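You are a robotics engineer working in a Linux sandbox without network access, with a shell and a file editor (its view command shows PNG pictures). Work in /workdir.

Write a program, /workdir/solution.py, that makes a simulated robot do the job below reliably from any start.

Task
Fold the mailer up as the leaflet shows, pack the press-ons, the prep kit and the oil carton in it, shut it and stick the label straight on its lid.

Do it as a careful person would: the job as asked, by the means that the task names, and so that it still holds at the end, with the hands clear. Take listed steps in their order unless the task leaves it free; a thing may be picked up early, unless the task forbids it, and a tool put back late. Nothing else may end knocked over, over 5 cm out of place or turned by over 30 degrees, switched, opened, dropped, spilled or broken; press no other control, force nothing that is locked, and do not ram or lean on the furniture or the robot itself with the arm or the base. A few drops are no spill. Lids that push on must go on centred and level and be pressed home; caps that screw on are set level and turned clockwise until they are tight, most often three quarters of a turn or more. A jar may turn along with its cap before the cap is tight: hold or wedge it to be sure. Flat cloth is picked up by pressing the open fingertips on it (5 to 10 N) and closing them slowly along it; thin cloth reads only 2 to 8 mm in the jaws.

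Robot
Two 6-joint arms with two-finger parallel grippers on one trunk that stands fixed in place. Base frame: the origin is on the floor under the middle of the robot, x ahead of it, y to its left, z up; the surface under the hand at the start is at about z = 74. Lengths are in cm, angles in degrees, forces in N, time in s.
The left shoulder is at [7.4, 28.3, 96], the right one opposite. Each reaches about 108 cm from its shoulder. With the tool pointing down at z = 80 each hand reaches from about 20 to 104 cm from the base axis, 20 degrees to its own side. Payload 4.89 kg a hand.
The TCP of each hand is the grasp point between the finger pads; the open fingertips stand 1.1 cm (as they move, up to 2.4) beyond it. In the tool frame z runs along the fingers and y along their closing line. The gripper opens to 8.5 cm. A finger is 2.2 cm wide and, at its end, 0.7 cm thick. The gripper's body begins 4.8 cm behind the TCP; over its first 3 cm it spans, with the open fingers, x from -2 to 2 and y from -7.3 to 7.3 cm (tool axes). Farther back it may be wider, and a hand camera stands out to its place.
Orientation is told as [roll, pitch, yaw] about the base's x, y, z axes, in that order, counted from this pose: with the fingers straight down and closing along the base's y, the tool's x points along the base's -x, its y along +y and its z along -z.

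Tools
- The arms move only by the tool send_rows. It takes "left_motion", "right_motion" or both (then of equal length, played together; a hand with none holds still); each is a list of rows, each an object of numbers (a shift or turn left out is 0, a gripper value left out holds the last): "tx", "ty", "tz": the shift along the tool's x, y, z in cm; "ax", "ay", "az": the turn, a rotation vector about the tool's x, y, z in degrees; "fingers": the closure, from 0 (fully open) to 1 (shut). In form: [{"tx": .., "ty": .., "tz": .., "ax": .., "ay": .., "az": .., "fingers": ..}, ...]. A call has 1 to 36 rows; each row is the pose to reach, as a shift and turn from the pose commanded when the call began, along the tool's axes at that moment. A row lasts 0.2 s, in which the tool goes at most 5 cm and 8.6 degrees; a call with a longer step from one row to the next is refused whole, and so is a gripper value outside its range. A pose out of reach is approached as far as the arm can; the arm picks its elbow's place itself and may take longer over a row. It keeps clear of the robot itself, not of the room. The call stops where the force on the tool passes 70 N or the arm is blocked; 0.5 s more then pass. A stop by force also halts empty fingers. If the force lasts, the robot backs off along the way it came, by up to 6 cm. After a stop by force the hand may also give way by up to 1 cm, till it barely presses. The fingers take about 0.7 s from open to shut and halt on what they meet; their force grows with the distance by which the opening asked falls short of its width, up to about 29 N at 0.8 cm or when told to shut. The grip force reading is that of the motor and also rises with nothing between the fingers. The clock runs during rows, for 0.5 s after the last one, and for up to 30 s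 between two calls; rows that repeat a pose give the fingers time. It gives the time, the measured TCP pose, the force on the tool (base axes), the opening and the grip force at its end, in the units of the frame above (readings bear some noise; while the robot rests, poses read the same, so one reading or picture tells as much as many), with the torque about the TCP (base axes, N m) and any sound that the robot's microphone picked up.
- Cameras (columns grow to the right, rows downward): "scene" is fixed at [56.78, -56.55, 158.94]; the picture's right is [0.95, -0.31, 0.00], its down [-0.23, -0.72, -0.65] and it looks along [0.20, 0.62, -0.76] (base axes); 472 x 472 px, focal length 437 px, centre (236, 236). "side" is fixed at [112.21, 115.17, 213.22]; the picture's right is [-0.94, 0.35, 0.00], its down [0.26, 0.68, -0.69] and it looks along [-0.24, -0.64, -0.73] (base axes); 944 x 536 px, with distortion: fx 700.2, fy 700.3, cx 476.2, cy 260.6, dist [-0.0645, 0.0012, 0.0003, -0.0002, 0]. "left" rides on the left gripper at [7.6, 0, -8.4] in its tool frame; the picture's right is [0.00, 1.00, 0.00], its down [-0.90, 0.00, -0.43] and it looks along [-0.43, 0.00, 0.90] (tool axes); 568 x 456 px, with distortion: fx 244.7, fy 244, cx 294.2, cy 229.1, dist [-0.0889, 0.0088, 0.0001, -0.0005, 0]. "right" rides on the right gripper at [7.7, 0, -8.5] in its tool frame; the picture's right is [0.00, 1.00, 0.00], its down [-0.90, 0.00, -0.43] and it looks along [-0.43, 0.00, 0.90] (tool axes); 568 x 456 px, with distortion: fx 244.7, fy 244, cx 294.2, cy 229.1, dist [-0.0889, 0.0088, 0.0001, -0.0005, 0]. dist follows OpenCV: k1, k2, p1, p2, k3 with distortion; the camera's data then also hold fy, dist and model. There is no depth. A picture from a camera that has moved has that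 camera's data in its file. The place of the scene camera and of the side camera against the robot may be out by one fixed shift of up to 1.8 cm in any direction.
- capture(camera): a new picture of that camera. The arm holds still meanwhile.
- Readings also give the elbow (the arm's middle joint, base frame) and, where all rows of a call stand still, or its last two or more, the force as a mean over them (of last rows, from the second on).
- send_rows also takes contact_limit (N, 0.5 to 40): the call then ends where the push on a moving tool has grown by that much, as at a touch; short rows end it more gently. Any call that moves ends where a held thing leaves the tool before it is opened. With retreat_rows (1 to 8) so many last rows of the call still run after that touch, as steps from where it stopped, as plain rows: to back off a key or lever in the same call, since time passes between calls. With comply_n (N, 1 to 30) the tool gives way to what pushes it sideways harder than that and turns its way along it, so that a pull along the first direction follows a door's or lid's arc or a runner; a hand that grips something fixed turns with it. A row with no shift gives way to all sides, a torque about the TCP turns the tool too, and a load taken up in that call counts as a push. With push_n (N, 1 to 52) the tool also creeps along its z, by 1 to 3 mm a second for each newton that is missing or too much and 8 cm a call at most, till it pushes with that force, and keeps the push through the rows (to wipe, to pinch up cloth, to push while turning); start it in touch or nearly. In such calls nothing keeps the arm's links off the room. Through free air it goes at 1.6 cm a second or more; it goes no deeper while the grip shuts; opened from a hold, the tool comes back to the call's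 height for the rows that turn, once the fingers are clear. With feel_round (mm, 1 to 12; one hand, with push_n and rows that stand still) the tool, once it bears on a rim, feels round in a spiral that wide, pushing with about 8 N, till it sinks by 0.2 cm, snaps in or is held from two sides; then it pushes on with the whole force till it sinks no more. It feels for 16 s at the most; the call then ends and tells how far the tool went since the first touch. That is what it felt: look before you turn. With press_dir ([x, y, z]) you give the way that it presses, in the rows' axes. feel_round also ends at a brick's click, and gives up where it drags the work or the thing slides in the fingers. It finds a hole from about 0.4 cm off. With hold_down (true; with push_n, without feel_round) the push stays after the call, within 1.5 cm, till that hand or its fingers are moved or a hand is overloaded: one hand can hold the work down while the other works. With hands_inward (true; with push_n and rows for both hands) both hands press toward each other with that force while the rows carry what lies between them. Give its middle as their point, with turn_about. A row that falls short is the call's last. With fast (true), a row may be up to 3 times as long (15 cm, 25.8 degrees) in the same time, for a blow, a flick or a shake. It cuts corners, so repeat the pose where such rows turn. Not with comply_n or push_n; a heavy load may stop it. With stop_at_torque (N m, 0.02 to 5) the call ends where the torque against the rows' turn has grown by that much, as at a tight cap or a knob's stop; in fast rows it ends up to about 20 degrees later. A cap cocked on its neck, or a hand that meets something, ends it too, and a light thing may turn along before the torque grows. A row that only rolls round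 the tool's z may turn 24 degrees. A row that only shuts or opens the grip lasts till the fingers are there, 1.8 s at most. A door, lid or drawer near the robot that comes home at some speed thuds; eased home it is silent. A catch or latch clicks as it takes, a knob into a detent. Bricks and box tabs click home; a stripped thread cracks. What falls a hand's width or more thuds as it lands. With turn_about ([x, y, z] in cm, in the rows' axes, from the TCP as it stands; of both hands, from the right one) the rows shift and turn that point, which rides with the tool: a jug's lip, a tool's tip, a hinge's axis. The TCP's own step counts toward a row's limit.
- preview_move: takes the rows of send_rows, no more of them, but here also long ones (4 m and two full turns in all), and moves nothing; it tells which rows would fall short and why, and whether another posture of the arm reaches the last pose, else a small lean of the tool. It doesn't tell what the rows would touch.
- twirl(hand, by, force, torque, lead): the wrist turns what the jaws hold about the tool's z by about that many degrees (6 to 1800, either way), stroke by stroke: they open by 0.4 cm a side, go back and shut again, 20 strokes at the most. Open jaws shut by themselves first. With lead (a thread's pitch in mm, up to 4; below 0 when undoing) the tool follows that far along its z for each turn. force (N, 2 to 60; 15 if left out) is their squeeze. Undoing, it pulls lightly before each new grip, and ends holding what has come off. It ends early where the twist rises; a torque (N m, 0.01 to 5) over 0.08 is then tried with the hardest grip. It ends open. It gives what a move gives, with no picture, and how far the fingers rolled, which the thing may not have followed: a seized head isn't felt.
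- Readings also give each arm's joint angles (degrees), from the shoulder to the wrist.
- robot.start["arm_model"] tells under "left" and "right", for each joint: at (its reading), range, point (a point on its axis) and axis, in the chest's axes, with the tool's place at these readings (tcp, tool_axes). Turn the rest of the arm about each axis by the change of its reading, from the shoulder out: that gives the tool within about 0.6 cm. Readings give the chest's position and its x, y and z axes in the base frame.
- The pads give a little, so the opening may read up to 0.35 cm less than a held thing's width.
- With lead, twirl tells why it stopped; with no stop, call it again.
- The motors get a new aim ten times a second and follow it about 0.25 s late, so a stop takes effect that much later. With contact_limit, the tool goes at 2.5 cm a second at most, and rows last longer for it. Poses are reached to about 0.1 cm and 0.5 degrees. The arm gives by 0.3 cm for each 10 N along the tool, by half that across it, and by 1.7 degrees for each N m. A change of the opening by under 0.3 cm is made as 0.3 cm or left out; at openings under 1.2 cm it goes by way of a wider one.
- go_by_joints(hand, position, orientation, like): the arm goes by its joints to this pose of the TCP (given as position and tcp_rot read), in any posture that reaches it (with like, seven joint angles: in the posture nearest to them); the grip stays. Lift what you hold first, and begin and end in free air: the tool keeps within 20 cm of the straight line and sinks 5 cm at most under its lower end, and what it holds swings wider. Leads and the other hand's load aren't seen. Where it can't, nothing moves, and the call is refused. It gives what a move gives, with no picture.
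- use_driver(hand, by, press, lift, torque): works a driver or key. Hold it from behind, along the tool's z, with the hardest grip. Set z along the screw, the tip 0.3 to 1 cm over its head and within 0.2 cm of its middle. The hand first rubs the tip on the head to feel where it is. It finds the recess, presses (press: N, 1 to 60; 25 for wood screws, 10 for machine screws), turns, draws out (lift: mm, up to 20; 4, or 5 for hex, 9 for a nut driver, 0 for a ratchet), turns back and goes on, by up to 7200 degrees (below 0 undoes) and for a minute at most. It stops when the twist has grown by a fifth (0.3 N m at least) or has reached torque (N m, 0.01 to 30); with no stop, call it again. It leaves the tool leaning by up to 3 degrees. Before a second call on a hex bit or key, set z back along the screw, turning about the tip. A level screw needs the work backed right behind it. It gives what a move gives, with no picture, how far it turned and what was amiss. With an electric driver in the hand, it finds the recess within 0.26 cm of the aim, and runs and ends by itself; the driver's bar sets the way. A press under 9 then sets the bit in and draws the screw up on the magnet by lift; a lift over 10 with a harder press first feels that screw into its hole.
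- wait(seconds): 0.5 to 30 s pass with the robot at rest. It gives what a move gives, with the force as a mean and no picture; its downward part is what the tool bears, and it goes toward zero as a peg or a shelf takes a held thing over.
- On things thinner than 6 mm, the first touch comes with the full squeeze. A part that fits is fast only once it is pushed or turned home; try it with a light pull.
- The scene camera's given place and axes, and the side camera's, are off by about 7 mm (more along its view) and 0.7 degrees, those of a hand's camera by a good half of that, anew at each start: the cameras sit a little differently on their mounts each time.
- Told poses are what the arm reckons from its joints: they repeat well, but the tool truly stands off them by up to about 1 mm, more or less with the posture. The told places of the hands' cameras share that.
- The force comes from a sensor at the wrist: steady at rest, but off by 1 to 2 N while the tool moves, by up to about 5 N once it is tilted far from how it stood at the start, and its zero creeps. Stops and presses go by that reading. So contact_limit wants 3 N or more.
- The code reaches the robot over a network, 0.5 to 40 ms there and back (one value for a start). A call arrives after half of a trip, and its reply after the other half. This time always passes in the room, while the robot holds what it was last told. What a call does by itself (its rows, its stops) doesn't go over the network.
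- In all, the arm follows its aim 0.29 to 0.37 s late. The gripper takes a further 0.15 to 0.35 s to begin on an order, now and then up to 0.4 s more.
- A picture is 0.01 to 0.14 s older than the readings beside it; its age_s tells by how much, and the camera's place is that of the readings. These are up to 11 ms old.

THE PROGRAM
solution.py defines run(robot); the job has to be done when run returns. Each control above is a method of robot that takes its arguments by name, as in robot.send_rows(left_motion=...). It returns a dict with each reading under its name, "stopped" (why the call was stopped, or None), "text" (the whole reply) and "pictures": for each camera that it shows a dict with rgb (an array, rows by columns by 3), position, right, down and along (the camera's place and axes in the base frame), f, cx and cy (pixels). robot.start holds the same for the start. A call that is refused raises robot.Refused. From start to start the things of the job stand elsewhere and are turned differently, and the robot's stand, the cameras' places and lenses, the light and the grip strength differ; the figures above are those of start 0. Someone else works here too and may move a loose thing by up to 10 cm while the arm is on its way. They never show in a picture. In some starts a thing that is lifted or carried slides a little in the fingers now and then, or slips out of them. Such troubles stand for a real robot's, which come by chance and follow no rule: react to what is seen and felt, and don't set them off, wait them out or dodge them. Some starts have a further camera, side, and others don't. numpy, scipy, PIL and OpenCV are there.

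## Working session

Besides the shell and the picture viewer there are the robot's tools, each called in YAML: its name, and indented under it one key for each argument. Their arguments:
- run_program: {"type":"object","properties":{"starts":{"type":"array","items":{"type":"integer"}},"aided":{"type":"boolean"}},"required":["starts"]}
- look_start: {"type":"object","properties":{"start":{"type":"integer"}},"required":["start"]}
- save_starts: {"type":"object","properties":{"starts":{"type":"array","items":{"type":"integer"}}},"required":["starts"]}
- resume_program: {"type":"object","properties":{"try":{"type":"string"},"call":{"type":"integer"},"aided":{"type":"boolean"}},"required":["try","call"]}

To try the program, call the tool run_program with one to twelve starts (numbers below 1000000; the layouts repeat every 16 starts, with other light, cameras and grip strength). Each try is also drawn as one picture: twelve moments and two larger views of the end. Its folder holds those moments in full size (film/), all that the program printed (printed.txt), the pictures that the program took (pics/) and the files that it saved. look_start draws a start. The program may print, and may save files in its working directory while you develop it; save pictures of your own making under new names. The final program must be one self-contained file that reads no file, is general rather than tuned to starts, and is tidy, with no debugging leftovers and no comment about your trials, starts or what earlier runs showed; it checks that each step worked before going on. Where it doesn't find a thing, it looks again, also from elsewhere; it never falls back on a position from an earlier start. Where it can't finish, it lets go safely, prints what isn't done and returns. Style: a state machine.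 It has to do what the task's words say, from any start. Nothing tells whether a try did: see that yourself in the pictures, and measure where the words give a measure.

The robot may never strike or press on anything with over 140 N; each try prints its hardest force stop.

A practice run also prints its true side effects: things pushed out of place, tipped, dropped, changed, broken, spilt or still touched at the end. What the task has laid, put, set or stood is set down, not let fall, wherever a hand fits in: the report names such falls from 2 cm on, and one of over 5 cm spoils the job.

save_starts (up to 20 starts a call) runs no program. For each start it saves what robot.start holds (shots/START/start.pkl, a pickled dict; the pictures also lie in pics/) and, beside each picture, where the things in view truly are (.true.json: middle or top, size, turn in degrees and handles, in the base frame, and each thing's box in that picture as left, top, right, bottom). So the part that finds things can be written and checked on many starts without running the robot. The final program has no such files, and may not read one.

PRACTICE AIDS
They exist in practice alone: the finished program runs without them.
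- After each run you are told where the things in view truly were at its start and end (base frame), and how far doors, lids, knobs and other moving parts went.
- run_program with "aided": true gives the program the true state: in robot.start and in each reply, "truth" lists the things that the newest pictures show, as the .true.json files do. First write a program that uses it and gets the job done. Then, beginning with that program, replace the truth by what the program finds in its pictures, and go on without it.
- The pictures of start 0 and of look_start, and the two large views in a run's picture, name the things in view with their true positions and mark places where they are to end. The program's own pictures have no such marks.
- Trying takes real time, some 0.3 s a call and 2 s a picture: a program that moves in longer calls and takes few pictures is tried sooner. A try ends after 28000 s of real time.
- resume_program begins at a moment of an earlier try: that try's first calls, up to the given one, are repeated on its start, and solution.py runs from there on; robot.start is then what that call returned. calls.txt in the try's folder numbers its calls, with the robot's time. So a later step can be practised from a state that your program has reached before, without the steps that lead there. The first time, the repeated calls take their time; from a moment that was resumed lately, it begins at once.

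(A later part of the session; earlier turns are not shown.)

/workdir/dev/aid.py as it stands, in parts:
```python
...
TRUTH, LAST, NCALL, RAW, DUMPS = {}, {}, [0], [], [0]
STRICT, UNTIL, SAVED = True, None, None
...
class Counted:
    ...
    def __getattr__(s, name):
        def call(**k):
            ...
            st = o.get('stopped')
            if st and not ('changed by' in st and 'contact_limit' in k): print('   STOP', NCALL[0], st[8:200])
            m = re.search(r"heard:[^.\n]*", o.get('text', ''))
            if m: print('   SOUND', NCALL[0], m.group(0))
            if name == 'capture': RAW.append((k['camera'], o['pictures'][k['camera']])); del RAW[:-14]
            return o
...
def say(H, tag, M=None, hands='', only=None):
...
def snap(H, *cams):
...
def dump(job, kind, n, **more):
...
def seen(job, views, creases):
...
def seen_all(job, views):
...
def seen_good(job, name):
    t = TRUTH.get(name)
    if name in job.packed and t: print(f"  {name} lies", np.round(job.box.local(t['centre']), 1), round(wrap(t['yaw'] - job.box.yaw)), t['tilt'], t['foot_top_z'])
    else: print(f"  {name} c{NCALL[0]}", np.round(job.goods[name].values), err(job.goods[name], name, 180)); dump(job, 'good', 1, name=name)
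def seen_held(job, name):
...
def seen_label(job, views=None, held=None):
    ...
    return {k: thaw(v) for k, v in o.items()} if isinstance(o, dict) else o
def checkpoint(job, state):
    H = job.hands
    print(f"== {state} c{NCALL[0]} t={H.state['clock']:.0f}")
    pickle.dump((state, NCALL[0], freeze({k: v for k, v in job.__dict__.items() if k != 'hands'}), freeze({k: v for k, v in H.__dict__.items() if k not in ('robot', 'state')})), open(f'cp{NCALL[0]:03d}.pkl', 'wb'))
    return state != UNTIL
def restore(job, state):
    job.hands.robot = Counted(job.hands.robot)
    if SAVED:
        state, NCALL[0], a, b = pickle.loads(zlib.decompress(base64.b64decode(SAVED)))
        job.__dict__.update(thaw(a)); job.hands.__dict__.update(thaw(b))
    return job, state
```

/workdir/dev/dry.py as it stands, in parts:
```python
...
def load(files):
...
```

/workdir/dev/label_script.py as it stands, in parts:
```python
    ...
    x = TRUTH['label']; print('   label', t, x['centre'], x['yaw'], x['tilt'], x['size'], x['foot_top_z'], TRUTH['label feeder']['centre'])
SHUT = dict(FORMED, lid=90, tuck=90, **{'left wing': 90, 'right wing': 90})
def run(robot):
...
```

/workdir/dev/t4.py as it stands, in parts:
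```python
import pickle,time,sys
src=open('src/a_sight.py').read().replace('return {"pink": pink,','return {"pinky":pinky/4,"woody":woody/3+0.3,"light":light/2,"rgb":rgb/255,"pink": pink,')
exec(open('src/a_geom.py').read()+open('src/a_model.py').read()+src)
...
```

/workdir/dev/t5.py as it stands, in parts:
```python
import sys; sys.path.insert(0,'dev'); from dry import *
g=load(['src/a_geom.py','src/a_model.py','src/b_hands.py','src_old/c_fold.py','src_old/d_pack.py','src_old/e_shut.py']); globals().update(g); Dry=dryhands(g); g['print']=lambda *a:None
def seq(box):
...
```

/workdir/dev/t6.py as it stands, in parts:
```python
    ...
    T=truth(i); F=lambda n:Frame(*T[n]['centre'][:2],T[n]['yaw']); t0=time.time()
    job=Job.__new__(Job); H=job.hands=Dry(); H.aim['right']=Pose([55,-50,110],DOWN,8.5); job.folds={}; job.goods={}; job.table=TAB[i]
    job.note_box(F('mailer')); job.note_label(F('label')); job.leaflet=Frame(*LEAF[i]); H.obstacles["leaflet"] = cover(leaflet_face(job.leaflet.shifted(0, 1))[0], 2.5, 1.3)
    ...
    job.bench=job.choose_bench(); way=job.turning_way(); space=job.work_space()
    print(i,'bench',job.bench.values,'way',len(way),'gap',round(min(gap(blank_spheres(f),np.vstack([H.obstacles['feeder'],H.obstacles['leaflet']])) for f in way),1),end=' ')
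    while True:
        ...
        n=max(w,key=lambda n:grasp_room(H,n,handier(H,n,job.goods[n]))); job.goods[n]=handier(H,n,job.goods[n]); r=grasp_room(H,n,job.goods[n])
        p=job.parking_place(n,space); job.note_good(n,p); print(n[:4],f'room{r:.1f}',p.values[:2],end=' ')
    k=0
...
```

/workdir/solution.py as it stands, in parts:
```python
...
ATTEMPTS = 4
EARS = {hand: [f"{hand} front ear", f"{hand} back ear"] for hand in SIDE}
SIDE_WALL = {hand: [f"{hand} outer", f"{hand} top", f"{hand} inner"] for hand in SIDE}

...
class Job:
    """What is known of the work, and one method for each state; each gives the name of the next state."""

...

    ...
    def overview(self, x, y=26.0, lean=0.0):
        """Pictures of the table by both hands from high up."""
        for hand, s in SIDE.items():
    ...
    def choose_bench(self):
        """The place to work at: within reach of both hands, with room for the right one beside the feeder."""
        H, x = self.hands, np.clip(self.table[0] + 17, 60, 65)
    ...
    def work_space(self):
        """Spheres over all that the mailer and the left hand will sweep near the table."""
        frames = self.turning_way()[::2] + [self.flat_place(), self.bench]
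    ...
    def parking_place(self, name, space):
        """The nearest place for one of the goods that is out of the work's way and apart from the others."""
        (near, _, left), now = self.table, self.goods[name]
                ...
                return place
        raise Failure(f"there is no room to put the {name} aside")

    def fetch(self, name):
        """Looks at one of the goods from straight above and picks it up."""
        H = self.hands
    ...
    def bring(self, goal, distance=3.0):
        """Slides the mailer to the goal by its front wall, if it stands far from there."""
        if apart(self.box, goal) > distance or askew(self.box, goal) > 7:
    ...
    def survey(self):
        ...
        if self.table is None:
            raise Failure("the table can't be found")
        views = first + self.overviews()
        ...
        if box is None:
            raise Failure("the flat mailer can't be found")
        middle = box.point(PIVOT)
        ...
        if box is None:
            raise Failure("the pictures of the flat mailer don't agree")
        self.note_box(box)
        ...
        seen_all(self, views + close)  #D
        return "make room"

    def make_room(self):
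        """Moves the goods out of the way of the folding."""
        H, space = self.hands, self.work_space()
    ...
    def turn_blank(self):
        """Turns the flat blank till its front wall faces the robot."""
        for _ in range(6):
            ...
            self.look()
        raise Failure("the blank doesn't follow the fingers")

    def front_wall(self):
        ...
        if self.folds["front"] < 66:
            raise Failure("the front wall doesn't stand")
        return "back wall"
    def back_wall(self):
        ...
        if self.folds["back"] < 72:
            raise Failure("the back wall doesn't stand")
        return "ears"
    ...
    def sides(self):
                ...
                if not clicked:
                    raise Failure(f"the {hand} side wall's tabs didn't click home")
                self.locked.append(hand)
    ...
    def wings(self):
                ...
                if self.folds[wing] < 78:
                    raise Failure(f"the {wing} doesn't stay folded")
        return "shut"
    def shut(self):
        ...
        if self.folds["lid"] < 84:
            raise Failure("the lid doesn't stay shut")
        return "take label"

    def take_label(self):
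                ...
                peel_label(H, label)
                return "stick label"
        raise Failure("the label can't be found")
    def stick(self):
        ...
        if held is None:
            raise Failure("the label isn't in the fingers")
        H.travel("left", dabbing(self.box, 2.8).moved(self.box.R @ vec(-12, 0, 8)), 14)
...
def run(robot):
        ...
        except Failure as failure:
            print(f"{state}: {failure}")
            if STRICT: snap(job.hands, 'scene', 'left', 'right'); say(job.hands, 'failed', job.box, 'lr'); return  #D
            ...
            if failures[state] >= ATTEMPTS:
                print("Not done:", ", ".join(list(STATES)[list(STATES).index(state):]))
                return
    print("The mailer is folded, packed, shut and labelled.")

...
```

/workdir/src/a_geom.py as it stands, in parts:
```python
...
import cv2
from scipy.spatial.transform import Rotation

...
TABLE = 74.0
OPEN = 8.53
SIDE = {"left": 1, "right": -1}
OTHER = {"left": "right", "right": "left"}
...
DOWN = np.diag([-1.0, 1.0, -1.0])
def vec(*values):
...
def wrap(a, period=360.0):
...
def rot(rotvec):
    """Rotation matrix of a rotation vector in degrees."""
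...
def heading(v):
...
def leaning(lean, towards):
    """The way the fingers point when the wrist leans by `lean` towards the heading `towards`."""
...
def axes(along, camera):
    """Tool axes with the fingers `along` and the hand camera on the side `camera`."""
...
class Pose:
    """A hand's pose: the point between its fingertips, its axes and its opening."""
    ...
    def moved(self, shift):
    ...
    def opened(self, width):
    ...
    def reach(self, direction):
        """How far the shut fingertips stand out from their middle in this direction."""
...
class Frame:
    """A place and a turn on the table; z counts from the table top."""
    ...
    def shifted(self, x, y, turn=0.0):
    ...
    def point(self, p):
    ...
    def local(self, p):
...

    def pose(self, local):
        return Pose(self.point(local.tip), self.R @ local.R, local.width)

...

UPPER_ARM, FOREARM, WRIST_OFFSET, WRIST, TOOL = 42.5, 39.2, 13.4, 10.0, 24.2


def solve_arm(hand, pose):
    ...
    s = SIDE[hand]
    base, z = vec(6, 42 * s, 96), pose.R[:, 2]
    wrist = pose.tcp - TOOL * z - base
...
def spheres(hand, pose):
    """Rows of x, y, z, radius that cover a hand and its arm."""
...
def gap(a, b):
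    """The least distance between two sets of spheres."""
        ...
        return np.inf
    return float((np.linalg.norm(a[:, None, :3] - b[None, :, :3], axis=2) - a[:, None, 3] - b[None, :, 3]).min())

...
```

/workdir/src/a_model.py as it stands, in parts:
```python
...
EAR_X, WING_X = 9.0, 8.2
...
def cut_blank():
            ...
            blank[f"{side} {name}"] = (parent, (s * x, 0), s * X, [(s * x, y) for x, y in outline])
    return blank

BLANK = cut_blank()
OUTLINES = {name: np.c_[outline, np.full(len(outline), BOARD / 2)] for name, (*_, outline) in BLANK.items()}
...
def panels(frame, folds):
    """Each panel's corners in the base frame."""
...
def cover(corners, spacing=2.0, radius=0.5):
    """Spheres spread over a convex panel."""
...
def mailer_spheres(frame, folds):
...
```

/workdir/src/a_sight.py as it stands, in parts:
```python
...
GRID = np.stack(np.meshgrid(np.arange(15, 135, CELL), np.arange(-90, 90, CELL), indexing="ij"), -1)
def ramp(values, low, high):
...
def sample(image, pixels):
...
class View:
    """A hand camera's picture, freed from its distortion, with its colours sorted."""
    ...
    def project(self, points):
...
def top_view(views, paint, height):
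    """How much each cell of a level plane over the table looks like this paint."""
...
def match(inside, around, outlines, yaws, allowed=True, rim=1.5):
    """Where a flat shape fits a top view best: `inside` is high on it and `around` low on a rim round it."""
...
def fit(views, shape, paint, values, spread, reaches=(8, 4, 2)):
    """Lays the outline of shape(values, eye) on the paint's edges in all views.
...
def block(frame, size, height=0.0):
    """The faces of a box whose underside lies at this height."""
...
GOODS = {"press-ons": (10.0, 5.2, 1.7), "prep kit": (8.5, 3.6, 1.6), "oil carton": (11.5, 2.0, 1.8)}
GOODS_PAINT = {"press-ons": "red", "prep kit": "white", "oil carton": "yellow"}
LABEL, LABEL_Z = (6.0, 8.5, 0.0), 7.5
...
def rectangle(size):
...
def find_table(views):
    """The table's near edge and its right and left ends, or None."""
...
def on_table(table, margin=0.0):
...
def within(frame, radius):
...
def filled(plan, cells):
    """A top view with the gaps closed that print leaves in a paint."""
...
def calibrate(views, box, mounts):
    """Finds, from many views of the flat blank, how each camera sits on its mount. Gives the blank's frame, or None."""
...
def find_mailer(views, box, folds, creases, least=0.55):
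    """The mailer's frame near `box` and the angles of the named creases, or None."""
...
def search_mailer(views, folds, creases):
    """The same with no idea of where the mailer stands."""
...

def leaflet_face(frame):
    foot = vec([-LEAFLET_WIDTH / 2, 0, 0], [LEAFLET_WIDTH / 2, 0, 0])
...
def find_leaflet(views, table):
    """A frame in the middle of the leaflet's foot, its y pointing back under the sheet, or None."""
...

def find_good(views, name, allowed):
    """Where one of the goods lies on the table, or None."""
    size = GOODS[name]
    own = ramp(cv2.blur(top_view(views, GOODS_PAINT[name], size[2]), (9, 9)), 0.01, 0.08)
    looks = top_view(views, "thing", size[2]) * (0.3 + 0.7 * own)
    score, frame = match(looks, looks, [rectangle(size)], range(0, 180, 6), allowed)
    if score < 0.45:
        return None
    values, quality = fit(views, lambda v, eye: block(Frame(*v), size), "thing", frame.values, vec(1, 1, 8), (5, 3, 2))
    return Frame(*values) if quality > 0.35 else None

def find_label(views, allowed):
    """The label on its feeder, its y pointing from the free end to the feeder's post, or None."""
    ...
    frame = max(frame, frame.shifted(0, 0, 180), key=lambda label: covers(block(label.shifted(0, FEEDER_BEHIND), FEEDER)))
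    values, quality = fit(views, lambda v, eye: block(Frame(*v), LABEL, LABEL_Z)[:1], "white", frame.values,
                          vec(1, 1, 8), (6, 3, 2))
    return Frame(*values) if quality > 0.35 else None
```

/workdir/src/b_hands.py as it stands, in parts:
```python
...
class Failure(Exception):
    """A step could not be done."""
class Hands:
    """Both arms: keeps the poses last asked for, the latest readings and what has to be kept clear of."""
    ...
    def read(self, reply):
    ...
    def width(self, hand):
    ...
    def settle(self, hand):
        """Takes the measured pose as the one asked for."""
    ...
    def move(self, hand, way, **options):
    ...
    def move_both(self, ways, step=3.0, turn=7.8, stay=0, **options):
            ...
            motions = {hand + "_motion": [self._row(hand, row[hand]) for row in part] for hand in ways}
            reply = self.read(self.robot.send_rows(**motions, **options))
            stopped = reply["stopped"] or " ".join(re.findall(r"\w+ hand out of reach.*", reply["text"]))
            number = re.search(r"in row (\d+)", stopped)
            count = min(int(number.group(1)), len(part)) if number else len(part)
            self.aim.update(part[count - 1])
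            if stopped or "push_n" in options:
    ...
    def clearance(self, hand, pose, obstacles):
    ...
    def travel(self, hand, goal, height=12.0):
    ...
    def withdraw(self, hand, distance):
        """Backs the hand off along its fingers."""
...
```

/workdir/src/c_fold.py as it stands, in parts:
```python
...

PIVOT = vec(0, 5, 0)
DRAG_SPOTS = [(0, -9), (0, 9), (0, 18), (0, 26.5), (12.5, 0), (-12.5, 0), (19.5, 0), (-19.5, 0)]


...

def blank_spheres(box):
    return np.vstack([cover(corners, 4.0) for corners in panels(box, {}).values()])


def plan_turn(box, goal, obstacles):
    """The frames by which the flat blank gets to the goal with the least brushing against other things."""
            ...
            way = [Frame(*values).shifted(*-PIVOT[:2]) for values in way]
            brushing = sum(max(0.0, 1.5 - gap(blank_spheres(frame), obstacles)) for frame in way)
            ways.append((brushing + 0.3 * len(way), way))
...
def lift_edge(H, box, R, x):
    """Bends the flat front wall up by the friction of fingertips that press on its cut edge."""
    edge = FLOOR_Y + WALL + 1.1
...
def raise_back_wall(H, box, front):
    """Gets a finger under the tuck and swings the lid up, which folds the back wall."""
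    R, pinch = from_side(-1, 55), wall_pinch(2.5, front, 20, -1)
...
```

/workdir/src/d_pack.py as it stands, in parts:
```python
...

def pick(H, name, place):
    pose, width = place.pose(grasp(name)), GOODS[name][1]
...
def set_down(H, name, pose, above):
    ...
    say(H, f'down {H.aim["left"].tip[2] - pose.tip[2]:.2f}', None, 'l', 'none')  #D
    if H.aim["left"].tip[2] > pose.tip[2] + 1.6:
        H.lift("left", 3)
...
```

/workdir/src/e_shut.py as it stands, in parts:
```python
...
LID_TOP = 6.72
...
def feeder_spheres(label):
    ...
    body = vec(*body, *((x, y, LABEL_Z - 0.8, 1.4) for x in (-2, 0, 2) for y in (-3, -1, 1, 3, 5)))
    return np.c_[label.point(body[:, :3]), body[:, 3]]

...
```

View /workdir/v/m.png

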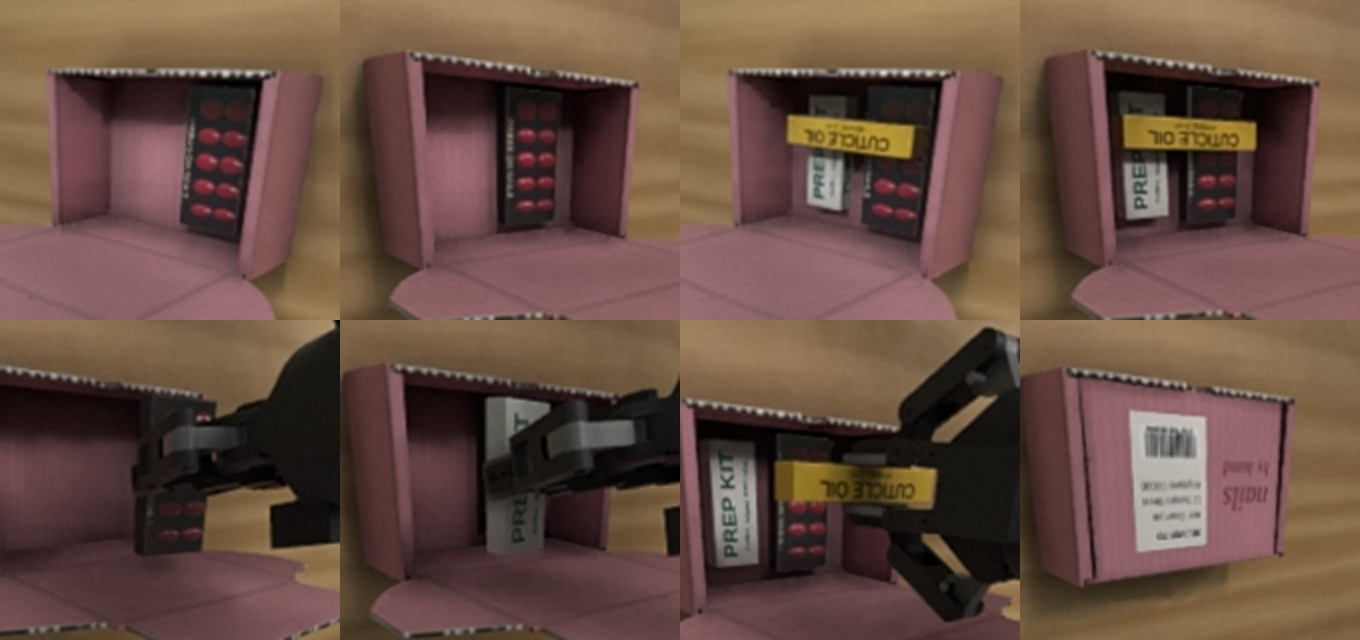

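```bash
cd /workdir && python - <<'E'
def sub(f,*pairs):
    s=open(f).read()
    for a,b in pairs:
        assert s.count(a)==1,(f,a,s.count(a))
        s=s.replace(a,b)
    open(f,'w').write(s)
sub('src/a_geom.py',("from scipy.spatial.transform import Rotation","from scipy.spatial.distance import cdist\nfrom scipy.spatial.transform import Rotation"),
 ("np.linalg.norm(a[:, None, :3] - b[None, :, :3], axis=2) - a[:, None, 3]","cdist(a[:, :3], b[:, :3]) - a[:, None, 3]"),
 ("UPPER_ARM, FOREARM, WRIST_OFFSET, WRIST, TOOL = 42.5, 39.2, 13.4, 10.0, 24.2\n","UPPER_ARM, FOREARM, WRIST_OFFSET, WRIST, TOOL = 42.5, 39.2, 13.4, 10.0, 24.2\nSHOULDER = {hand: vec(6, 42 * s, 96) for hand, s in SIDE.items()}\n"),
 ("base, z = vec(6, 42 * s, 96), pose.R[:, 2]","base, z = SHOULDER[hand], pose.R[:, 2]"),
 ("""    def pose(self, local):
""","""    def spheres(self, local):
        return np.c_[self.point(local[:, :3]), local[:, 3]]

    def pose(self, local):
"""))
sub('src/c_fold.py',('''def blank_spheres(box):
    return np.vstack([cover(corners, 4.0) for corners in panels(box, {}).values()])


''',''),("gap(blank_spheres(frame), obstacles)","gap(frame.spheres(FLAT_BLANK), obstacles)"),
 ("PIVOT = vec(0, 5, 0)\n","PIVOT = vec(0, 5, 0)\nFLAT_BLANK = np.vstack([cover(corners, 4.0) for corners in OUTLINES.values()])\n"))
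sub('src/a_sight.py',('''def find_good(views, name, allowed):
    """Where one of the goods lies on the table, or None."""
    size = GOODS[name]
    own = ramp(cv2.blur(top_view(views, GOODS_PAINT[name], size[2]), (9, 9)), 0.01, 0.08)
    looks = top_view(views, "thing", size[2]) * (0.3 + 0.7 * own)
    score, frame = match(looks, looks, [rectangle(size)], range(0, 180, 6), allowed)
    if score < 0.45:
        return None
    values, quality = fit(views, lambda v, eye: block(Frame(*v), size), "thing", frame.values, vec(1, 1, 8), (5, 3, 2))
''','''def match_good(views, name, allowed, height=0.0):
    """How well and where one of the goods is seen best, lying at this height."""
    top = height + GOODS[name][2]
    own = ramp(cv2.blur(top_view(views, GOODS_PAINT[name], top), (9, 9)), 0.01, 0.08)
    looks = top_view(views, "thing", top) * (0.3 + 0.7 * own)
    return match(looks, looks, [rectangle(GOODS[name])], range(0, 180, 6), allowed)


def find_good(views, name, allowed):
    """Where one of the goods lies on the table, or None."""
    score, frame = match_good(views, name, allowed)
    if score < 0.45:
        return None
    values, quality = fit(views, lambda v, eye: block(Frame(*v), GOODS[name]), "thing", frame.values,
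                          vec(1, 1, 8), (5, 3, 2))
'''),
 ('''def leaflet_face(frame):''','''def find_ear(views, box, folds, ear):
    """The angle at which the ear's upper cut edge, which is neither pink nor wood, is seen."""
    def edge_seen(angle):
        corners = panels(box, {**folds, ear: angle})[ear]
        points = np.vstack([np.linspace(corners[5], corners[4], 8)[3:], np.linspace(corners[4], corners[3], 8)[1:]])
        return sum(sample(mark, view.project(points)[None]).sum() for mark, view in zip(marks, views))

    marks = [np.clip(1 - view.paint["pink"] - view.paint["wood"], 0, 1) * view.clear for view in views]
    marks = [cv2.dilate(cv2.blur(mark, (3, 3)), np.ones((3, 3))) for mark in marks]
    return max(range(-40, 115, 5), key=edge_seen)


def leaflet_face(frame):'''),
 ('''    values, quality = fit(views, lambda v, eye: block(Frame(*v), LABEL, LABEL_Z)[:1], "white", frame.values,
                          vec(1, 1, 8), (6, 3, 2))
    return Frame(*values) if quality > 0.35 else None
''','''    return fit_label(views, frame, LABEL_Z)


def fit_label(views, frame, height):
    values, quality = fit(views, lambda v, eye: block(Frame(*v), LABEL, height)[:1], "white", frame.values,
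                          vec(1, 1, 8), (6, 3, 2))
    return Frame(*values) if quality > 0.35 else None


def find_stuck_label(views, box, height):
    """The label on the shut lid, or None."""
    white = filled(top_view(views, "white", height), 3)
    score, frame = match(white, white, [rectangle(LABEL)], range(0, 180, 6), within(box, 9), rim=1.0)
    return fit_label(views, frame, height) if score > 0.4 else None
'''))
sub('src/d_pack.py',('''def pick(H, name, place):''','''def draw_near(H, name, place):
    """Draws a thing that lies too far off towards the left shoulder, by a fingertip pressed on it."""
    towards = heading(SHOULDER["left"] - place.origin)
    finger, shift = Pose(place.point(GOODS[name][2] * Z), axes(leaning(45, towards), Z)), 9 * rot(towards * Z) @ X
    come_down(H, "left", finger.moved(finger.reach(Z) * Z))
    H.push("left", -Z, 6, stay=2)
    H.push("left", -Z, 6, H.aim["left"].moved(shift), step=0.6)
    H.lift("left", 3)
    return Frame(*(place.origin + shift)[:2], place.yaw)


def pick(H, name, place):'''),
 ("H.aim[\"left\"].tip[2] > pose.tip[2] + 1.6:","H.aim[\"left\"].tip[2] > pose.tip[2] + 2.1:"))
sub('src/b_hands.py',('''            reply = self.read(self.robot.send_rows(**motions, **options))
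''','''            try:
                reply = self.read(self.robot.send_rows(**motions, **options))
            except self.robot.Refused as refusal:
                raise Failure(str(refusal)) from refusal
'''))
sub('src/e_shut.py',("    return np.c_[label.point(body[:, :3]), body[:, 3]]","    return label.spheres(body)"))
E
cat > src/f_job.py <<'E'


# ---------------------------------------------------------------- the job

ATTEMPTS = 5
EARS = {hand: [f"{hand} front ear", f"{hand} back ear"] for hand in SIDE}
SIDE_WALL = {hand: [f"{hand} outer", f"{hand} top", f"{hand} inner"] for hand in SIDE}


def apart(a, b):
    return float(np.linalg.norm(a.origin - b.origin))


def askew(a, b, period=360.0):
    return abs(wrap(a.yaw - b.yaw, period))


class Job:
    """What is known of the work, and one method for each state; each gives the name of the next state."""

    def __init__(self, robot):
        self.hands = Hands(robot)
        self.mounts = {hand: np.zeros(6) for hand in SIDE}
        self.table = self.leaflet = self.label = self.box = self.bench = self.carried = None
        self.folds, self.goods = dict.fromkeys(BLANK, 0.0), {}
        self.locked, self.brought, self.packed = [], [], []

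    # -- looking

    def view(self, hand):
        return View(hand, self.hands.robot.capture(camera=hand)["pictures"][hand], self.mounts)

    def overview(self, x, y, lean=0.0):
        """Pictures of the table by both hands from high up."""
        for hand, s in SIDE.items():
            self.hands.travel(hand, Pose([x, s * y, TABLE + 40], axes(leaning(lean, 180), -X), OPEN), 30)
        return [self.view(hand) for hand in SIDE]

    def overviews(self, shift=0.0):
        near = self.table[0]
        return self.overview(near + 14, 26 + shift) + self.overview(min(near + 36, 86) - shift / 2, 22 + shift, 8)

    def seek(self, what, find, views=()):
        """Looks for something in the pictures at hand, then in new ones from several places."""
        for views in itertools.chain([views], map(self.overviews, (0, 12, 24))):
            found = find(views) if views else None
            if found:
                return found
        raise Failure(f"the {what} can't be found")

    def free_table(self):
        """The cells of the table that aren't under the leaflet or the mailer's floor."""
        under = self.leaflet.local(np.dstack([GRID, GRID[..., :1]]))
        hidden = (under[..., 1] > -1) & (np.abs(under[..., 0]) < 23 + under[..., 1])
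        return on_table(self.table, 1) & ~hidden & ~within(self.box, 7.5)

    def note_box(self, box, **folds):
        self.box = box
        self.folds.update(folds)
        self.hands.obstacles["mailer"] = mailer_spheres(box, self.folds)

    def note_good(self, name, place):
        self.goods[name] = place
        self.hands.obstacles[name] = good_spheres(name, place)

    def note_label(self, label):
        self.label = label
        self.hands.obstacles["feeder"] = feeder_spheres(label)

    def seek_good(self, name, views=()):
        allowed = self.free_table() & ~within(self.label, 9)
        self.note_good(name, self.seek(name, lambda views: find_good(views, name, allowed), views))

    def seek_label(self, views=()):
        self.note_label(self.seek("label", lambda views: find_label(views, self.free_table()), views))

    def look(self, *creases):
        """Finds the mailer anew, and the angles of these creases. Gives the pictures."""
        walls, ears = [name for name in creases if "ear" not in name], [name for name in creases if "ear" in name]
        for attempt in range(3):
            bench = Frame(min(self.box.origin[0], 76), self.box.origin[1], -90)
            for hand, s in SIDE.items():
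                self.hands.travel(hand, bench.pose(Pose([-s * 16.5, 4, 28], from_side(-s, 40), 3.0)), 14)
            views = [self.view(hand) for hand in SIDE]
            found = find_mailer(views, self.box, self.folds, walls, 0.55 - 0.05 * attempt)
            if found is None:
                dump(self, 'lost', 2, creases=creases); print('   LOST', LAST['quality'])  #D
                found = search_mailer(views, self.folds, walls)
            found = found or self.seek("mailer", lambda views: search_mailer(views, self.folds, walls))
            self.note_box(found[0], **found[1])
            if apart(self.box, bench) < 6 or self.box.origin[0] > 76:
                break
        self.note_box(self.box, **{ear: find_ear(views, self.box, self.folds, ear) for ear in ears})
        seen(self, views, creases)  #D
        return views

    # -- making room

    def choose_bench(self):
        """The place to work at: within reach of both hands, with room for the right one beside the feeder."""
        H, x = self.hands, np.clip(self.table[0] + 17, 60, 65)
        for y in np.arange(0, 20):
            bench = Frame(x, y, -90)
            circle = vec([*Frame(self.table[0] + 17, y, -90).point(PIVOT), 26.5])
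            if min(H.clearance("right", bench.pose(beside_panel(1)), H.obstacles["feeder"]) - 1.5,
                   gap(circle, H.obstacles["feeder"])) > 0:
                break
        return bench

    def flat_place(self):
        return Frame(self.table[0] + 17, self.bench.origin[1], -90)

    def lies_ready(self, distance=1.5, turn=4.0):
        return apart(self.box, self.flat_place()) < distance and askew(self.box, self.flat_place()) < turn

    def turning_way(self):
        obstacles = self.hands.obstacles
        return plan_turn(self.box, self.flat_place(), np.vstack([obstacles["feeder"], obstacles["leaflet"]]))

    def work_space(self):
        """Spheres over all that the mailer and the left hand will sweep near the table."""
        frames = self.turning_way()[::2] + [self.flat_place(), self.bench]
        hand = [(x, y, 0, 1.5) for x in (-29, -24, -18) for y in range(-12, 32, 3)]
        hand += [(x, -0.5, 0, 1.5) for x in (-32, -35, -38)]
        return np.vstack([frame.spheres(FLAT_BLANK) for frame in frames] + [self.bench.spheres(vec(*hand))])

    def parking_place(self, name, space):
        """The nearest place for one of the goods that is out of the work's way and apart from the others."""
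        H, (near, _, left), now = self.hands, self.table, self.goods[name]
        others = np.vstack([H.obstacles[other] for other in self.goods if other != name])
        places = [Frame(x, y, yaw) for x in np.arange(near + 5, 96, 2) for y in np.arange(left - 5, 15, -2)
                  for yaw in (now.yaw, 0, 90, 180, -90)]
        places.sort(key=lambda place: apart(place, now) + askew(place, now) / 6)
        for margin in (3.0, 1.5):
            for place in places:
                balls = good_spheres(name, place)
                if (balls[:, 0].min() > near + 3 and balls[:, 1].max() < left - 3 and gap(balls, others) > margin + 1.5
                        and gap(balls, space) > margin and grasp_room(H, name, place) > margin / 2):
                    return place
        raise Failure(f"there is no room to put the {name} aside")

    def fetch(self, name):
        """Looks at one of the goods from straight above and picks it up."""
        H = self.hands
        for _ in range(6):
            expected = handier(H, name, self.goods[name])
            remote = np.linalg.norm(expected.origin - SHOULDER["left"]) > 80
            if remote and grasp_room(H, name, expected) < 0.5:
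                self.note_good(name, draw_near(H, name, expected))
                continue
            H.travel("left", over_good(expected), 13)
            place = find_good([self.view("left")], name, within(expected, 14) & self.free_table())
            if place is None:
                dump(self, 'nogood', 1, name=name); print('   NOT SEEN', name)  #D
                self.seek_good(name)
                continue
            place = place if askew(place, expected) < 90 else place.shifted(0, 0, 180)
            self.note_good(name, place)
            if apart(place, expected) < 2.5 and askew(place, expected) < 20:
                seen_good(self, name)  #D
                self.carried = name
                return pick(H, name, place)
            print('   MOVED', name, np.round(expected.values), np.round(place.values))  #D
        raise Failure(f"the {name} can't be picked up")

    def put_aside(self, name, place):
        self.note_good(name, place)
        del self.hands.obstacles[name]
        set_down(self.hands, name, place.pose(grasp(name)).opened(self.hands.aim["left"].width), 3)
        self.note_good(name, place)

    def bring(self, goal, distance=3.0):
        """Slides the mailer to the goal by its front wall, if it stands far from there."""
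        for _ in range(3):
            if apart(self.box, goal) < distance and askew(self.box, goal) < 7:
                return
            pinch = wall_pinch(2.5, self.folds["front"], 20, -1)
            take_card(self.hands, "right", self.box.pose(pinch))
            slide(self.hands, "right", self.box, goal, pinch)
            self.note_box(goal)
            leave_card(self.hands, "right")
            self.look(*(["lid"] if self.locked else ["front", "back"]))
        raise Failure("the mailer doesn't follow the hand")

    def let_go(self):
        """Frees both hands after a step has failed; what the left one carries is set down first."""
        H = self.hands
        for hand in SIDE:
            H.settle(hand)
            try:
                if hand == "left" and H.load[hand] is not None and H.width(hand) > GOODS[self.carried][1] - 0.6:
                    self.put_aside(self.carried, self.goods[self.carried])
                elif hand == "left" or H.load[hand] is None:
                    H.load[hand] = None
                    if H.aim[hand].tip[2] < TABLE + 26:
                        H.move(hand, H.aim[hand].moved(0.4 * Z).opened(min(max(H.width(hand) + 1, 2.5), OPEN)), stay=3)
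                        H.withdraw(hand, 7)
            except Failure as failure:
                print(f"letting go: {failure}")

    # -- the states

    def survey(self):
        H = self.hands
        for x, y in ((54, 30), (66, 20), (48, 40)):
            views = self.overview(x, y)
            self.table = find_table(views)
            if self.table:
                break
        else:
            raise Failure("the table can't be found")
        views += self.overviews()
        box = self.seek("flat mailer", find_blank, views)
        middle, close = box.point(PIVOT), []
        for hand, s in SIDE.items():
            for lean, camera in ((20, s * Y), (0, -s * Y)):
                H.travel(hand, Pose(middle + vec(-3, 9 * s, 32), axes(leaning(lean, 90 * s), camera), OPEN), 32)
                close.append(self.view(hand))
            H.travel(hand, Pose([middle[0] - 8, middle[1] + 38 * s, TABLE + 32], DOWN, OPEN), 32)
        box = calibrate(views + close, box, self.mounts)
        if box is None:
            dump(self, 'nocal', 10)  #D
            raise Failure("the pictures of the flat mailer don't agree")
        self.note_box(box)
        self.leaflet = self.seek("leaflet", lambda views: find_leaflet(views, self.table), views)
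        H.obstacles["leaflet"] = cover(leaflet_face(self.leaflet.shifted(0, 1))[0], 2.5, 1.3)
        self.seek_label(views)
        for name in GOODS:
            self.seek_good(name, views)
        self.bench = self.choose_bench()
        seen_all(self, views + close)  #D
        return "make room"

    def make_room(self):
        """Moves the goods out of the way of the folding."""
        H, space, before = self.hands, self.work_space(), self.box
        while in_the_way := [name for name, place in self.goods.items() if gap(good_spheres(name, place), space) < 1]:
            name = max(in_the_way, key=lambda name: grasp_room(H, name, handier(H, name, self.goods[name])))
            self.parking_place(name, space)
            self.fetch(name)
            self.put_aside(name, self.parking_place(name, space))
        self.look()
        return "turn blank" if apart(self.box, before) < 2 and askew(self.box, before) < 5 else "make room"

    def turn_blank(self):
        """Turns the flat blank till its front wall faces the robot."""
        for stroke in range(8):
            if self.lies_ready(1.5 + 0.3 * stroke):
                return "front wall"
            self.note_box(drag(self.hands, self.turning_way(), self.table[0]))
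            self.look()
        raise Failure("the blank doesn't follow the fingers")

    def front_wall(self):
        if self.folds["front"] < 18 and not self.lies_ready(4.0, 8.0):
            return "make room"
        if self.folds["front"] < 66:
            raise_front_wall(self.hands, self.box, self.folds["front"])
            self.note_box(self.box, front=76)
            self.look("front")
        if self.folds["front"] < 66:
            raise Failure("the front wall doesn't stand")
        return "back wall"

    def back_wall(self):
        H = self.hands
        if self.folds["back"] < 72:
            self.bring(Frame(min(self.flat_place().origin[0], self.bench.origin[0]), self.bench.origin[1], -90))
            if self.folds["back"] < 45:
                raise_back_wall(H, self.box, self.folds["front"])
                self.note_box(self.box, back=67)
            else:
                pin_right_side(H, self.box)
            overfold_back_wall(H, self.box, self.folds["back"] - 6)
            self.note_box(self.box, back=86)
            self.look("front", "back", "lid")
        if self.folds["back"] < 72:
            raise Failure("the back wall doesn't stand")
        return "ears"

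    def ears(self):
        H = self.hands
        for hand in SIDE:
            if any(self.folds[ear] < 70 for ear in EARS[hand]):
                self.bring(self.bench)
                steady_front_wall(H, OTHER[hand], self.box, self.folds["front"])
                for ear, end, wall in zip(EARS[hand], (-1, 1), (90, self.folds["back"] - 3)):
                    if self.folds[ear] < 70:
                        fold_flap(H, hand, self.box, end, wall, EAR_X, 2.0)
                        self.note_box(self.box, **{ear: 88})
                leave_card(H, OTHER[hand])
                self.look("front", "back", *EARS[hand])
                if any(self.folds[ear] < 70 for ear in EARS[hand]):
                    raise Failure(f"a {hand} ear doesn't stay folded")
        return "sides"

    def sides(self):
        H = self.hands
        for hand in SIDE:
            if hand not in self.locked:
                self.bring(self.bench)
                pinch = steady_front_wall(H, OTHER[hand], self.box, self.folds["front"])
                roll_side(H, hand, self.box, pinch, 9.5 if self.locked else 23)
                self.note_box(self.box, front=90, back=90, **dict.fromkeys(SIDE_WALL[hand], 90))
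                if not lock_side(H, hand, self.box):
                    raise Failure(f"the {hand} side wall's tabs didn't click home")
                self.locked.append(hand)
                leave_card(H, OTHER[hand])
                self.look("lid")
        return "pack"

    def pack(self):
        H = self.hands
        for name in GOODS:
            if name not in self.brought or (name not in self.packed and not self.is_packed(name)):
                self.bring(self.bench, 4.0)
                self.fetch(name)
                self.brought.append(name)
                stowed = self.box.pose(stowed_pose(name, H.aim["left"].width))
                H.travel("left", stowed.moved(9 * Z), 10)
                seen_held(self, name)  #D
                set_down(H, name, stowed, 7.5)
                if not self.is_packed(name):
                    raise Failure(f"the {name} isn't to be seen in the mailer")
        return "wings"

    def is_packed(self, name):
        score, _ = match_good(self.look("lid"), name, within(self.box, 6.5), STOWED[name][0][2])
        if score > 0.3:
            self.packed.append(name)
        print(f'  score {score:.2f}', end=''); seen_good(self, name)  #D
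        return name in self.packed

    def wings(self):
        H = self.hands
        for hand in SIDE:
            wing = hand + " wing"
            if self.folds[wing] < 78:
                self.bring(self.bench, 4.0)
                steady_lid(H, OTHER[hand], self.box, self.folds["lid"], 0)
                fold_flap(H, hand, self.box, 1, 90, WING_X, 13.6)
                self.note_box(self.box, **{wing: 90})
                leave_card(H, OTHER[hand])
                self.look("lid", wing)
                if self.folds[wing] < 78:
                    raise Failure(f"the {wing} doesn't stay folded")
        return "shut"

    def shut(self):
        H = self.hands
        if self.folds["lid"] < 84:
            if self.folds["lid"] < 10:
                self.bring(self.bench, 4.0)
            hold_box(H, self.box)
            if self.folds["tuck"] < 30:
                bend_tuck(H, self.box, self.folds["lid"], self.folds["tuck"])
                self.note_box(self.box, lid=0, tuck=46)
            tuck_in(H, self.box, self.folds["lid"], self.folds["tuck"])
            self.note_box(self.box, lid=90, tuck=90)
            H.lift("right", 3)
            self.look("lid", "tuck")
        if self.folds["lid"] < 84:
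            raise Failure("the lid doesn't stay shut")
        return "take label"

    def take_label(self):
        H = self.hands
        for _ in range(4):
            expected = self.label
            H.travel("right", over_label(expected), 15)
            self.seek_label([self.view("right")])
            if apart(self.label, expected) < 1.5 and askew(self.label, expected) < 10:
                seen_label(self)  #D
                peel_label(H, self.label)
                return "stick label"
        raise Failure("the label isn't seen at the same place twice")

    def stick(self):
        H = self.hands
        H.travel("right", laying(self.box, LABEL_SLOPE, lift=4), 15)
        H.travel("left", self.box.pose(Pose([0, 9, 23], axes(leaning(15, 180), -X), 3.0)), 20)
        views = [self.view("left")]
        held = find_held_label(views, H.pose("right"))
        seen_label(self, views, held)  #D
        if held is None:
            H.load["right"] = None
            raise Failure("the label isn't in the fingers")
        H.travel("left", dabbing(self.box, 2.8).moved(self.box.R @ vec(-12, 0, 8)), 14)
        stick_label(H, self.box, held)
        return "check"

    def check(self):
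        label = find_stuck_label(self.look("lid"), self.box, LID_TOP)
        seen_label(self); print('  stuck', label and (np.round(self.box.local(label.origin), 2), askew(label, self.box, 180)))  #D
        if label is None:
            raise Failure("the label isn't to be seen on the lid")
        if askew(label, self.box, 180) > 5:
            print(f"The label is askew by {askew(label, self.box, 180):.0f} degrees.")
        return "done"


# each state's method, the creases to look at again when it has failed, and the state to go on with then
STATES = {
    "survey": (Job.survey, None, "survey"),
    "make room": (Job.make_room, [], "make room"),
    "turn blank": (Job.turn_blank, [], "make room"),
    "front wall": (Job.front_wall, ["front"], "front wall"),
    "back wall": (Job.back_wall, ["front", "back", "lid"], "back wall"),
    "ears": (Job.ears, ["front", "back", *EARS["left"], *EARS["right"]], "ears"),
    "sides": (Job.sides, ["front", "back"], "sides"),
    "pack": (Job.pack, ["lid"], "pack"),
    "wings": (Job.wings, ["lid", "left wing", "right wing"], "wings"),
    "shut": (Job.shut, ["lid", "tuck"], "shut"),
    "take label": (Job.take_label, [], "take label"),
    "stick label": (Job.stick, [], "take label"),
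    "check": (Job.check, None, "check"),
}


def run(robot):
    job, state, unsure, failures = Job(robot), "survey", None, collections.Counter()
    job, state, unsure = restore(job, state, unsure)  #D
    while state != "done":
        if not checkpoint(job, state, unsure): return  #D
        step, creases, again = STATES[state]
        try:
            if unsure is not None:
                job.look(*unsure)
            state, unsure = step(job), None
        except Failure as failure:
            print(f"{state}: {failure}")
            say(job.hands, 'failed', job.box, 'lr'); snap(job.hands, 'scene', 'left', 'right')  #D
            if STRICT: return  #D
            job.let_go()
            failures[state] += 1
            if failures[state] >= ATTEMPTS:
                print("Not done:", ", ".join(list(STATES)[list(STATES).index(state):]))
                return
            state, unsure = again, creases
    print("The mailer is folded, packed, shut and labelled.")
E
python - <<'E'
s=open('/workdir/dev/aid.py').read()
s=s.replace("def checkpoint(job, state):","def checkpoint(job, state, unsure):").replace("pickle.dump((state, NCALL[0],","pickle.dump((state, unsure, NCALL[0],").replace("def restore(job, state):","def restore(job, state, unsure):").replace("state, NCALL[0], a, b =","state, unsure, NCALL[0], a, b =").replace("    return job, state\n","    return job, state, unsure\n")
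s=s.replace("if st and not ('changed by' in st and 'contact_limit' in k):","if st and not ('changed by' in st and 'contact_limit' in k) and 'left the tool' not in st:")
s=s.replace("t['tilt'], t['foot_top_z'])\n    else: print","t['tilt'], t['foot_top_z'])\n    else: print")
open('/workdir/dev/aid.py','w').write(s)
s=open('/workdir/dev/t6.py').read()
s=s.replace("job.folds={}","job.folds=dict.fromkeys(BLANK,0.)").replace("blank_spheres(f)","f.spheres(FLAT_BLANK)").replace("p.values[:2]","p.values")
open('/workdir/dev/t6.py','w').write(s)
E
python dev/mk.py && python dev/t6.py
```

```text
0 bench [ 65.   0. -90.] way 4 gap 5.0 oil  room3.0 [  77.   38. -143.] prep room-0.6 [ 91.  38. -49.] strokes 1 label reach 36 1s
4 bench [ 63.   0. -90.] way 5 gap 0.6 oil  room3.0 [ 79.  41. -97.] pres room2.5 [ 53.  39. 112.] prep room3.0 [ 69.  39. -90.] strokes 1 label reach 37 1s
7 bench [ 65.   0. -90.] way 8 gap 1.1 pres room1.8 [ 81.  38. 160.] prep room0.4 [ 87.  46. -28.] oil  room-11.2 [  71.   46. -145.] strokes 1 label reach 37 1s
10 bench [ 60.   9. -90.] way 13 gap 1.1 pres room3.0 [52. 49. 90.] prep room3.0 [ 80.  47. 159.] oil  room3.0 [  68.   49. -121.] strokes 1 label reach -2 1s
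12 bench [ 60.  10. -90.] way 31 gap 6.4 oil  room3.0 [ 73.  50. -92.] prep room2.1 [ 51.  48. 100.] pres room2.4 [ 83.  50. -73.] strokes 2 label reach 21 2s
13 bench [ 65.   8. -90.] way 22 gap 2.8 prep room3.0 [79. 46. 99.] oil  room2.1 [ 95.  48. -62.] strokes 2 label reach 35 1s
14 bench [ 60.  17. -90.] way 41 gap 2.2 prep room3.0 [ 43.  54. 111.] oil  room3.0 [ 71.  54. 162.] pres room1.1 [  87.   56. -155.] strokes 2 label reach 14 3s
15 bench [ 65.   5. -90.] way 26 gap -0.7 pres room3.0 [ 74.  45. 130.] prep room3.0 [  58.   49. -172.] oil  room2.7 [ 88.  45. -97.] strokes 2 label reach 20 1s
                         (60, 0)   (65, 0)   (68, 0)  (65, -3)  (60, 15)  (57, 17)  (65, 15)
w:seq l                   35/30     35/30     35/30     35/30     38/30     39/30     37/30 
w:seq r                   35/29     35/29     35/29     35/29     36/29     36/29     36/29 
w:take_card r             40/30     40/30     40/30     40/30     43/30     43/30     42/30 
w:<lambda> r              41/30     41/30     41/30     40/30     43/30     44/30     43/30 
w:steady_lid r            41/30     41/30     41/30     40/30     43/30     44/30     43/30 
w:fold_flap l             20/9      20/9      20/9      20/9      22/9      23/9      22/9  
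w:take_card l             40/30     40/30     40/30     41/30     40/30     40/30     40/30 
w:<lambda> l              41/30     41/30     41/30     41/30     40/30     40/30     40/30 
w:steady_lid l            41/30     41/30     41/30     41/30     40/30     40/30     40/30 
w:fold_flap r             20/9      20/9      20/9      20/9      20/9      21/9      20/9  
t:hold_box r               9/30      9/30      9/30     10/30     10/30     11/30     10/30 
t:<lambda> r               9/30      9/30      9/30     10/30     11/30     12/30     11/30 
t:take_card l             40/16     40/16     40/16     41/16     40/16     40/16     40/16 
t:<lambda> l              41/16     41/16     41/16     41/16     40/16     40/16     40/16 
t:steady_lid l            41/17     41/17     41/17     41/17     40/17     40/17     40/17 
t:bend_tuck l             14/14     20/14     21/14     21/14      6/14      1/14     13/14 
t:leave_card l            29/15     36/15     41/15     39/15     19/15     14/15     27/15 
t:tuck_in l               41/9      27/9      14/9      20/9      24/9      19/9      31/9  
l:seq r                   37/-4     43/-4     46/-4     39/-4     38/-4     35/-5     40/-5 
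l:seq l                   60/9      49/9      42/9      46/9      60/9      60/9      60/9  
l:stick_label r           25/1      29/1      32/1      25/1      31/1      29/1      34/1  
l:come_down l             36/3      36/3      36/3      37/3      35/3      35/3      35/3  
l:<lambda> l              36/2      36/2      36/2      37/2      35/2      29/2      35/2  
l:stick_label l           36/2      36/2      35/2      36/2      35/2      29/2      35/2  
```

```bash
cd /workdir && sed -i '/^            self.parking_place(name, space)$/d' src/f_job.py && cat >> dev/aid.py <<'E'
import builtins
LOG = []
def print(*a, end='\n'):
    t = ' '.join(map(str, a)) + end
    with open('log.txt', 'a') as f: f.write(t)
    if not t.startswith((' ', '==')): builtins.print(f'c{NCALL[0]}', t[:260], end='' if len(t) <= 260 else '\n')
E
python dev/mk.py strict=0
```

```text
(no output)
```

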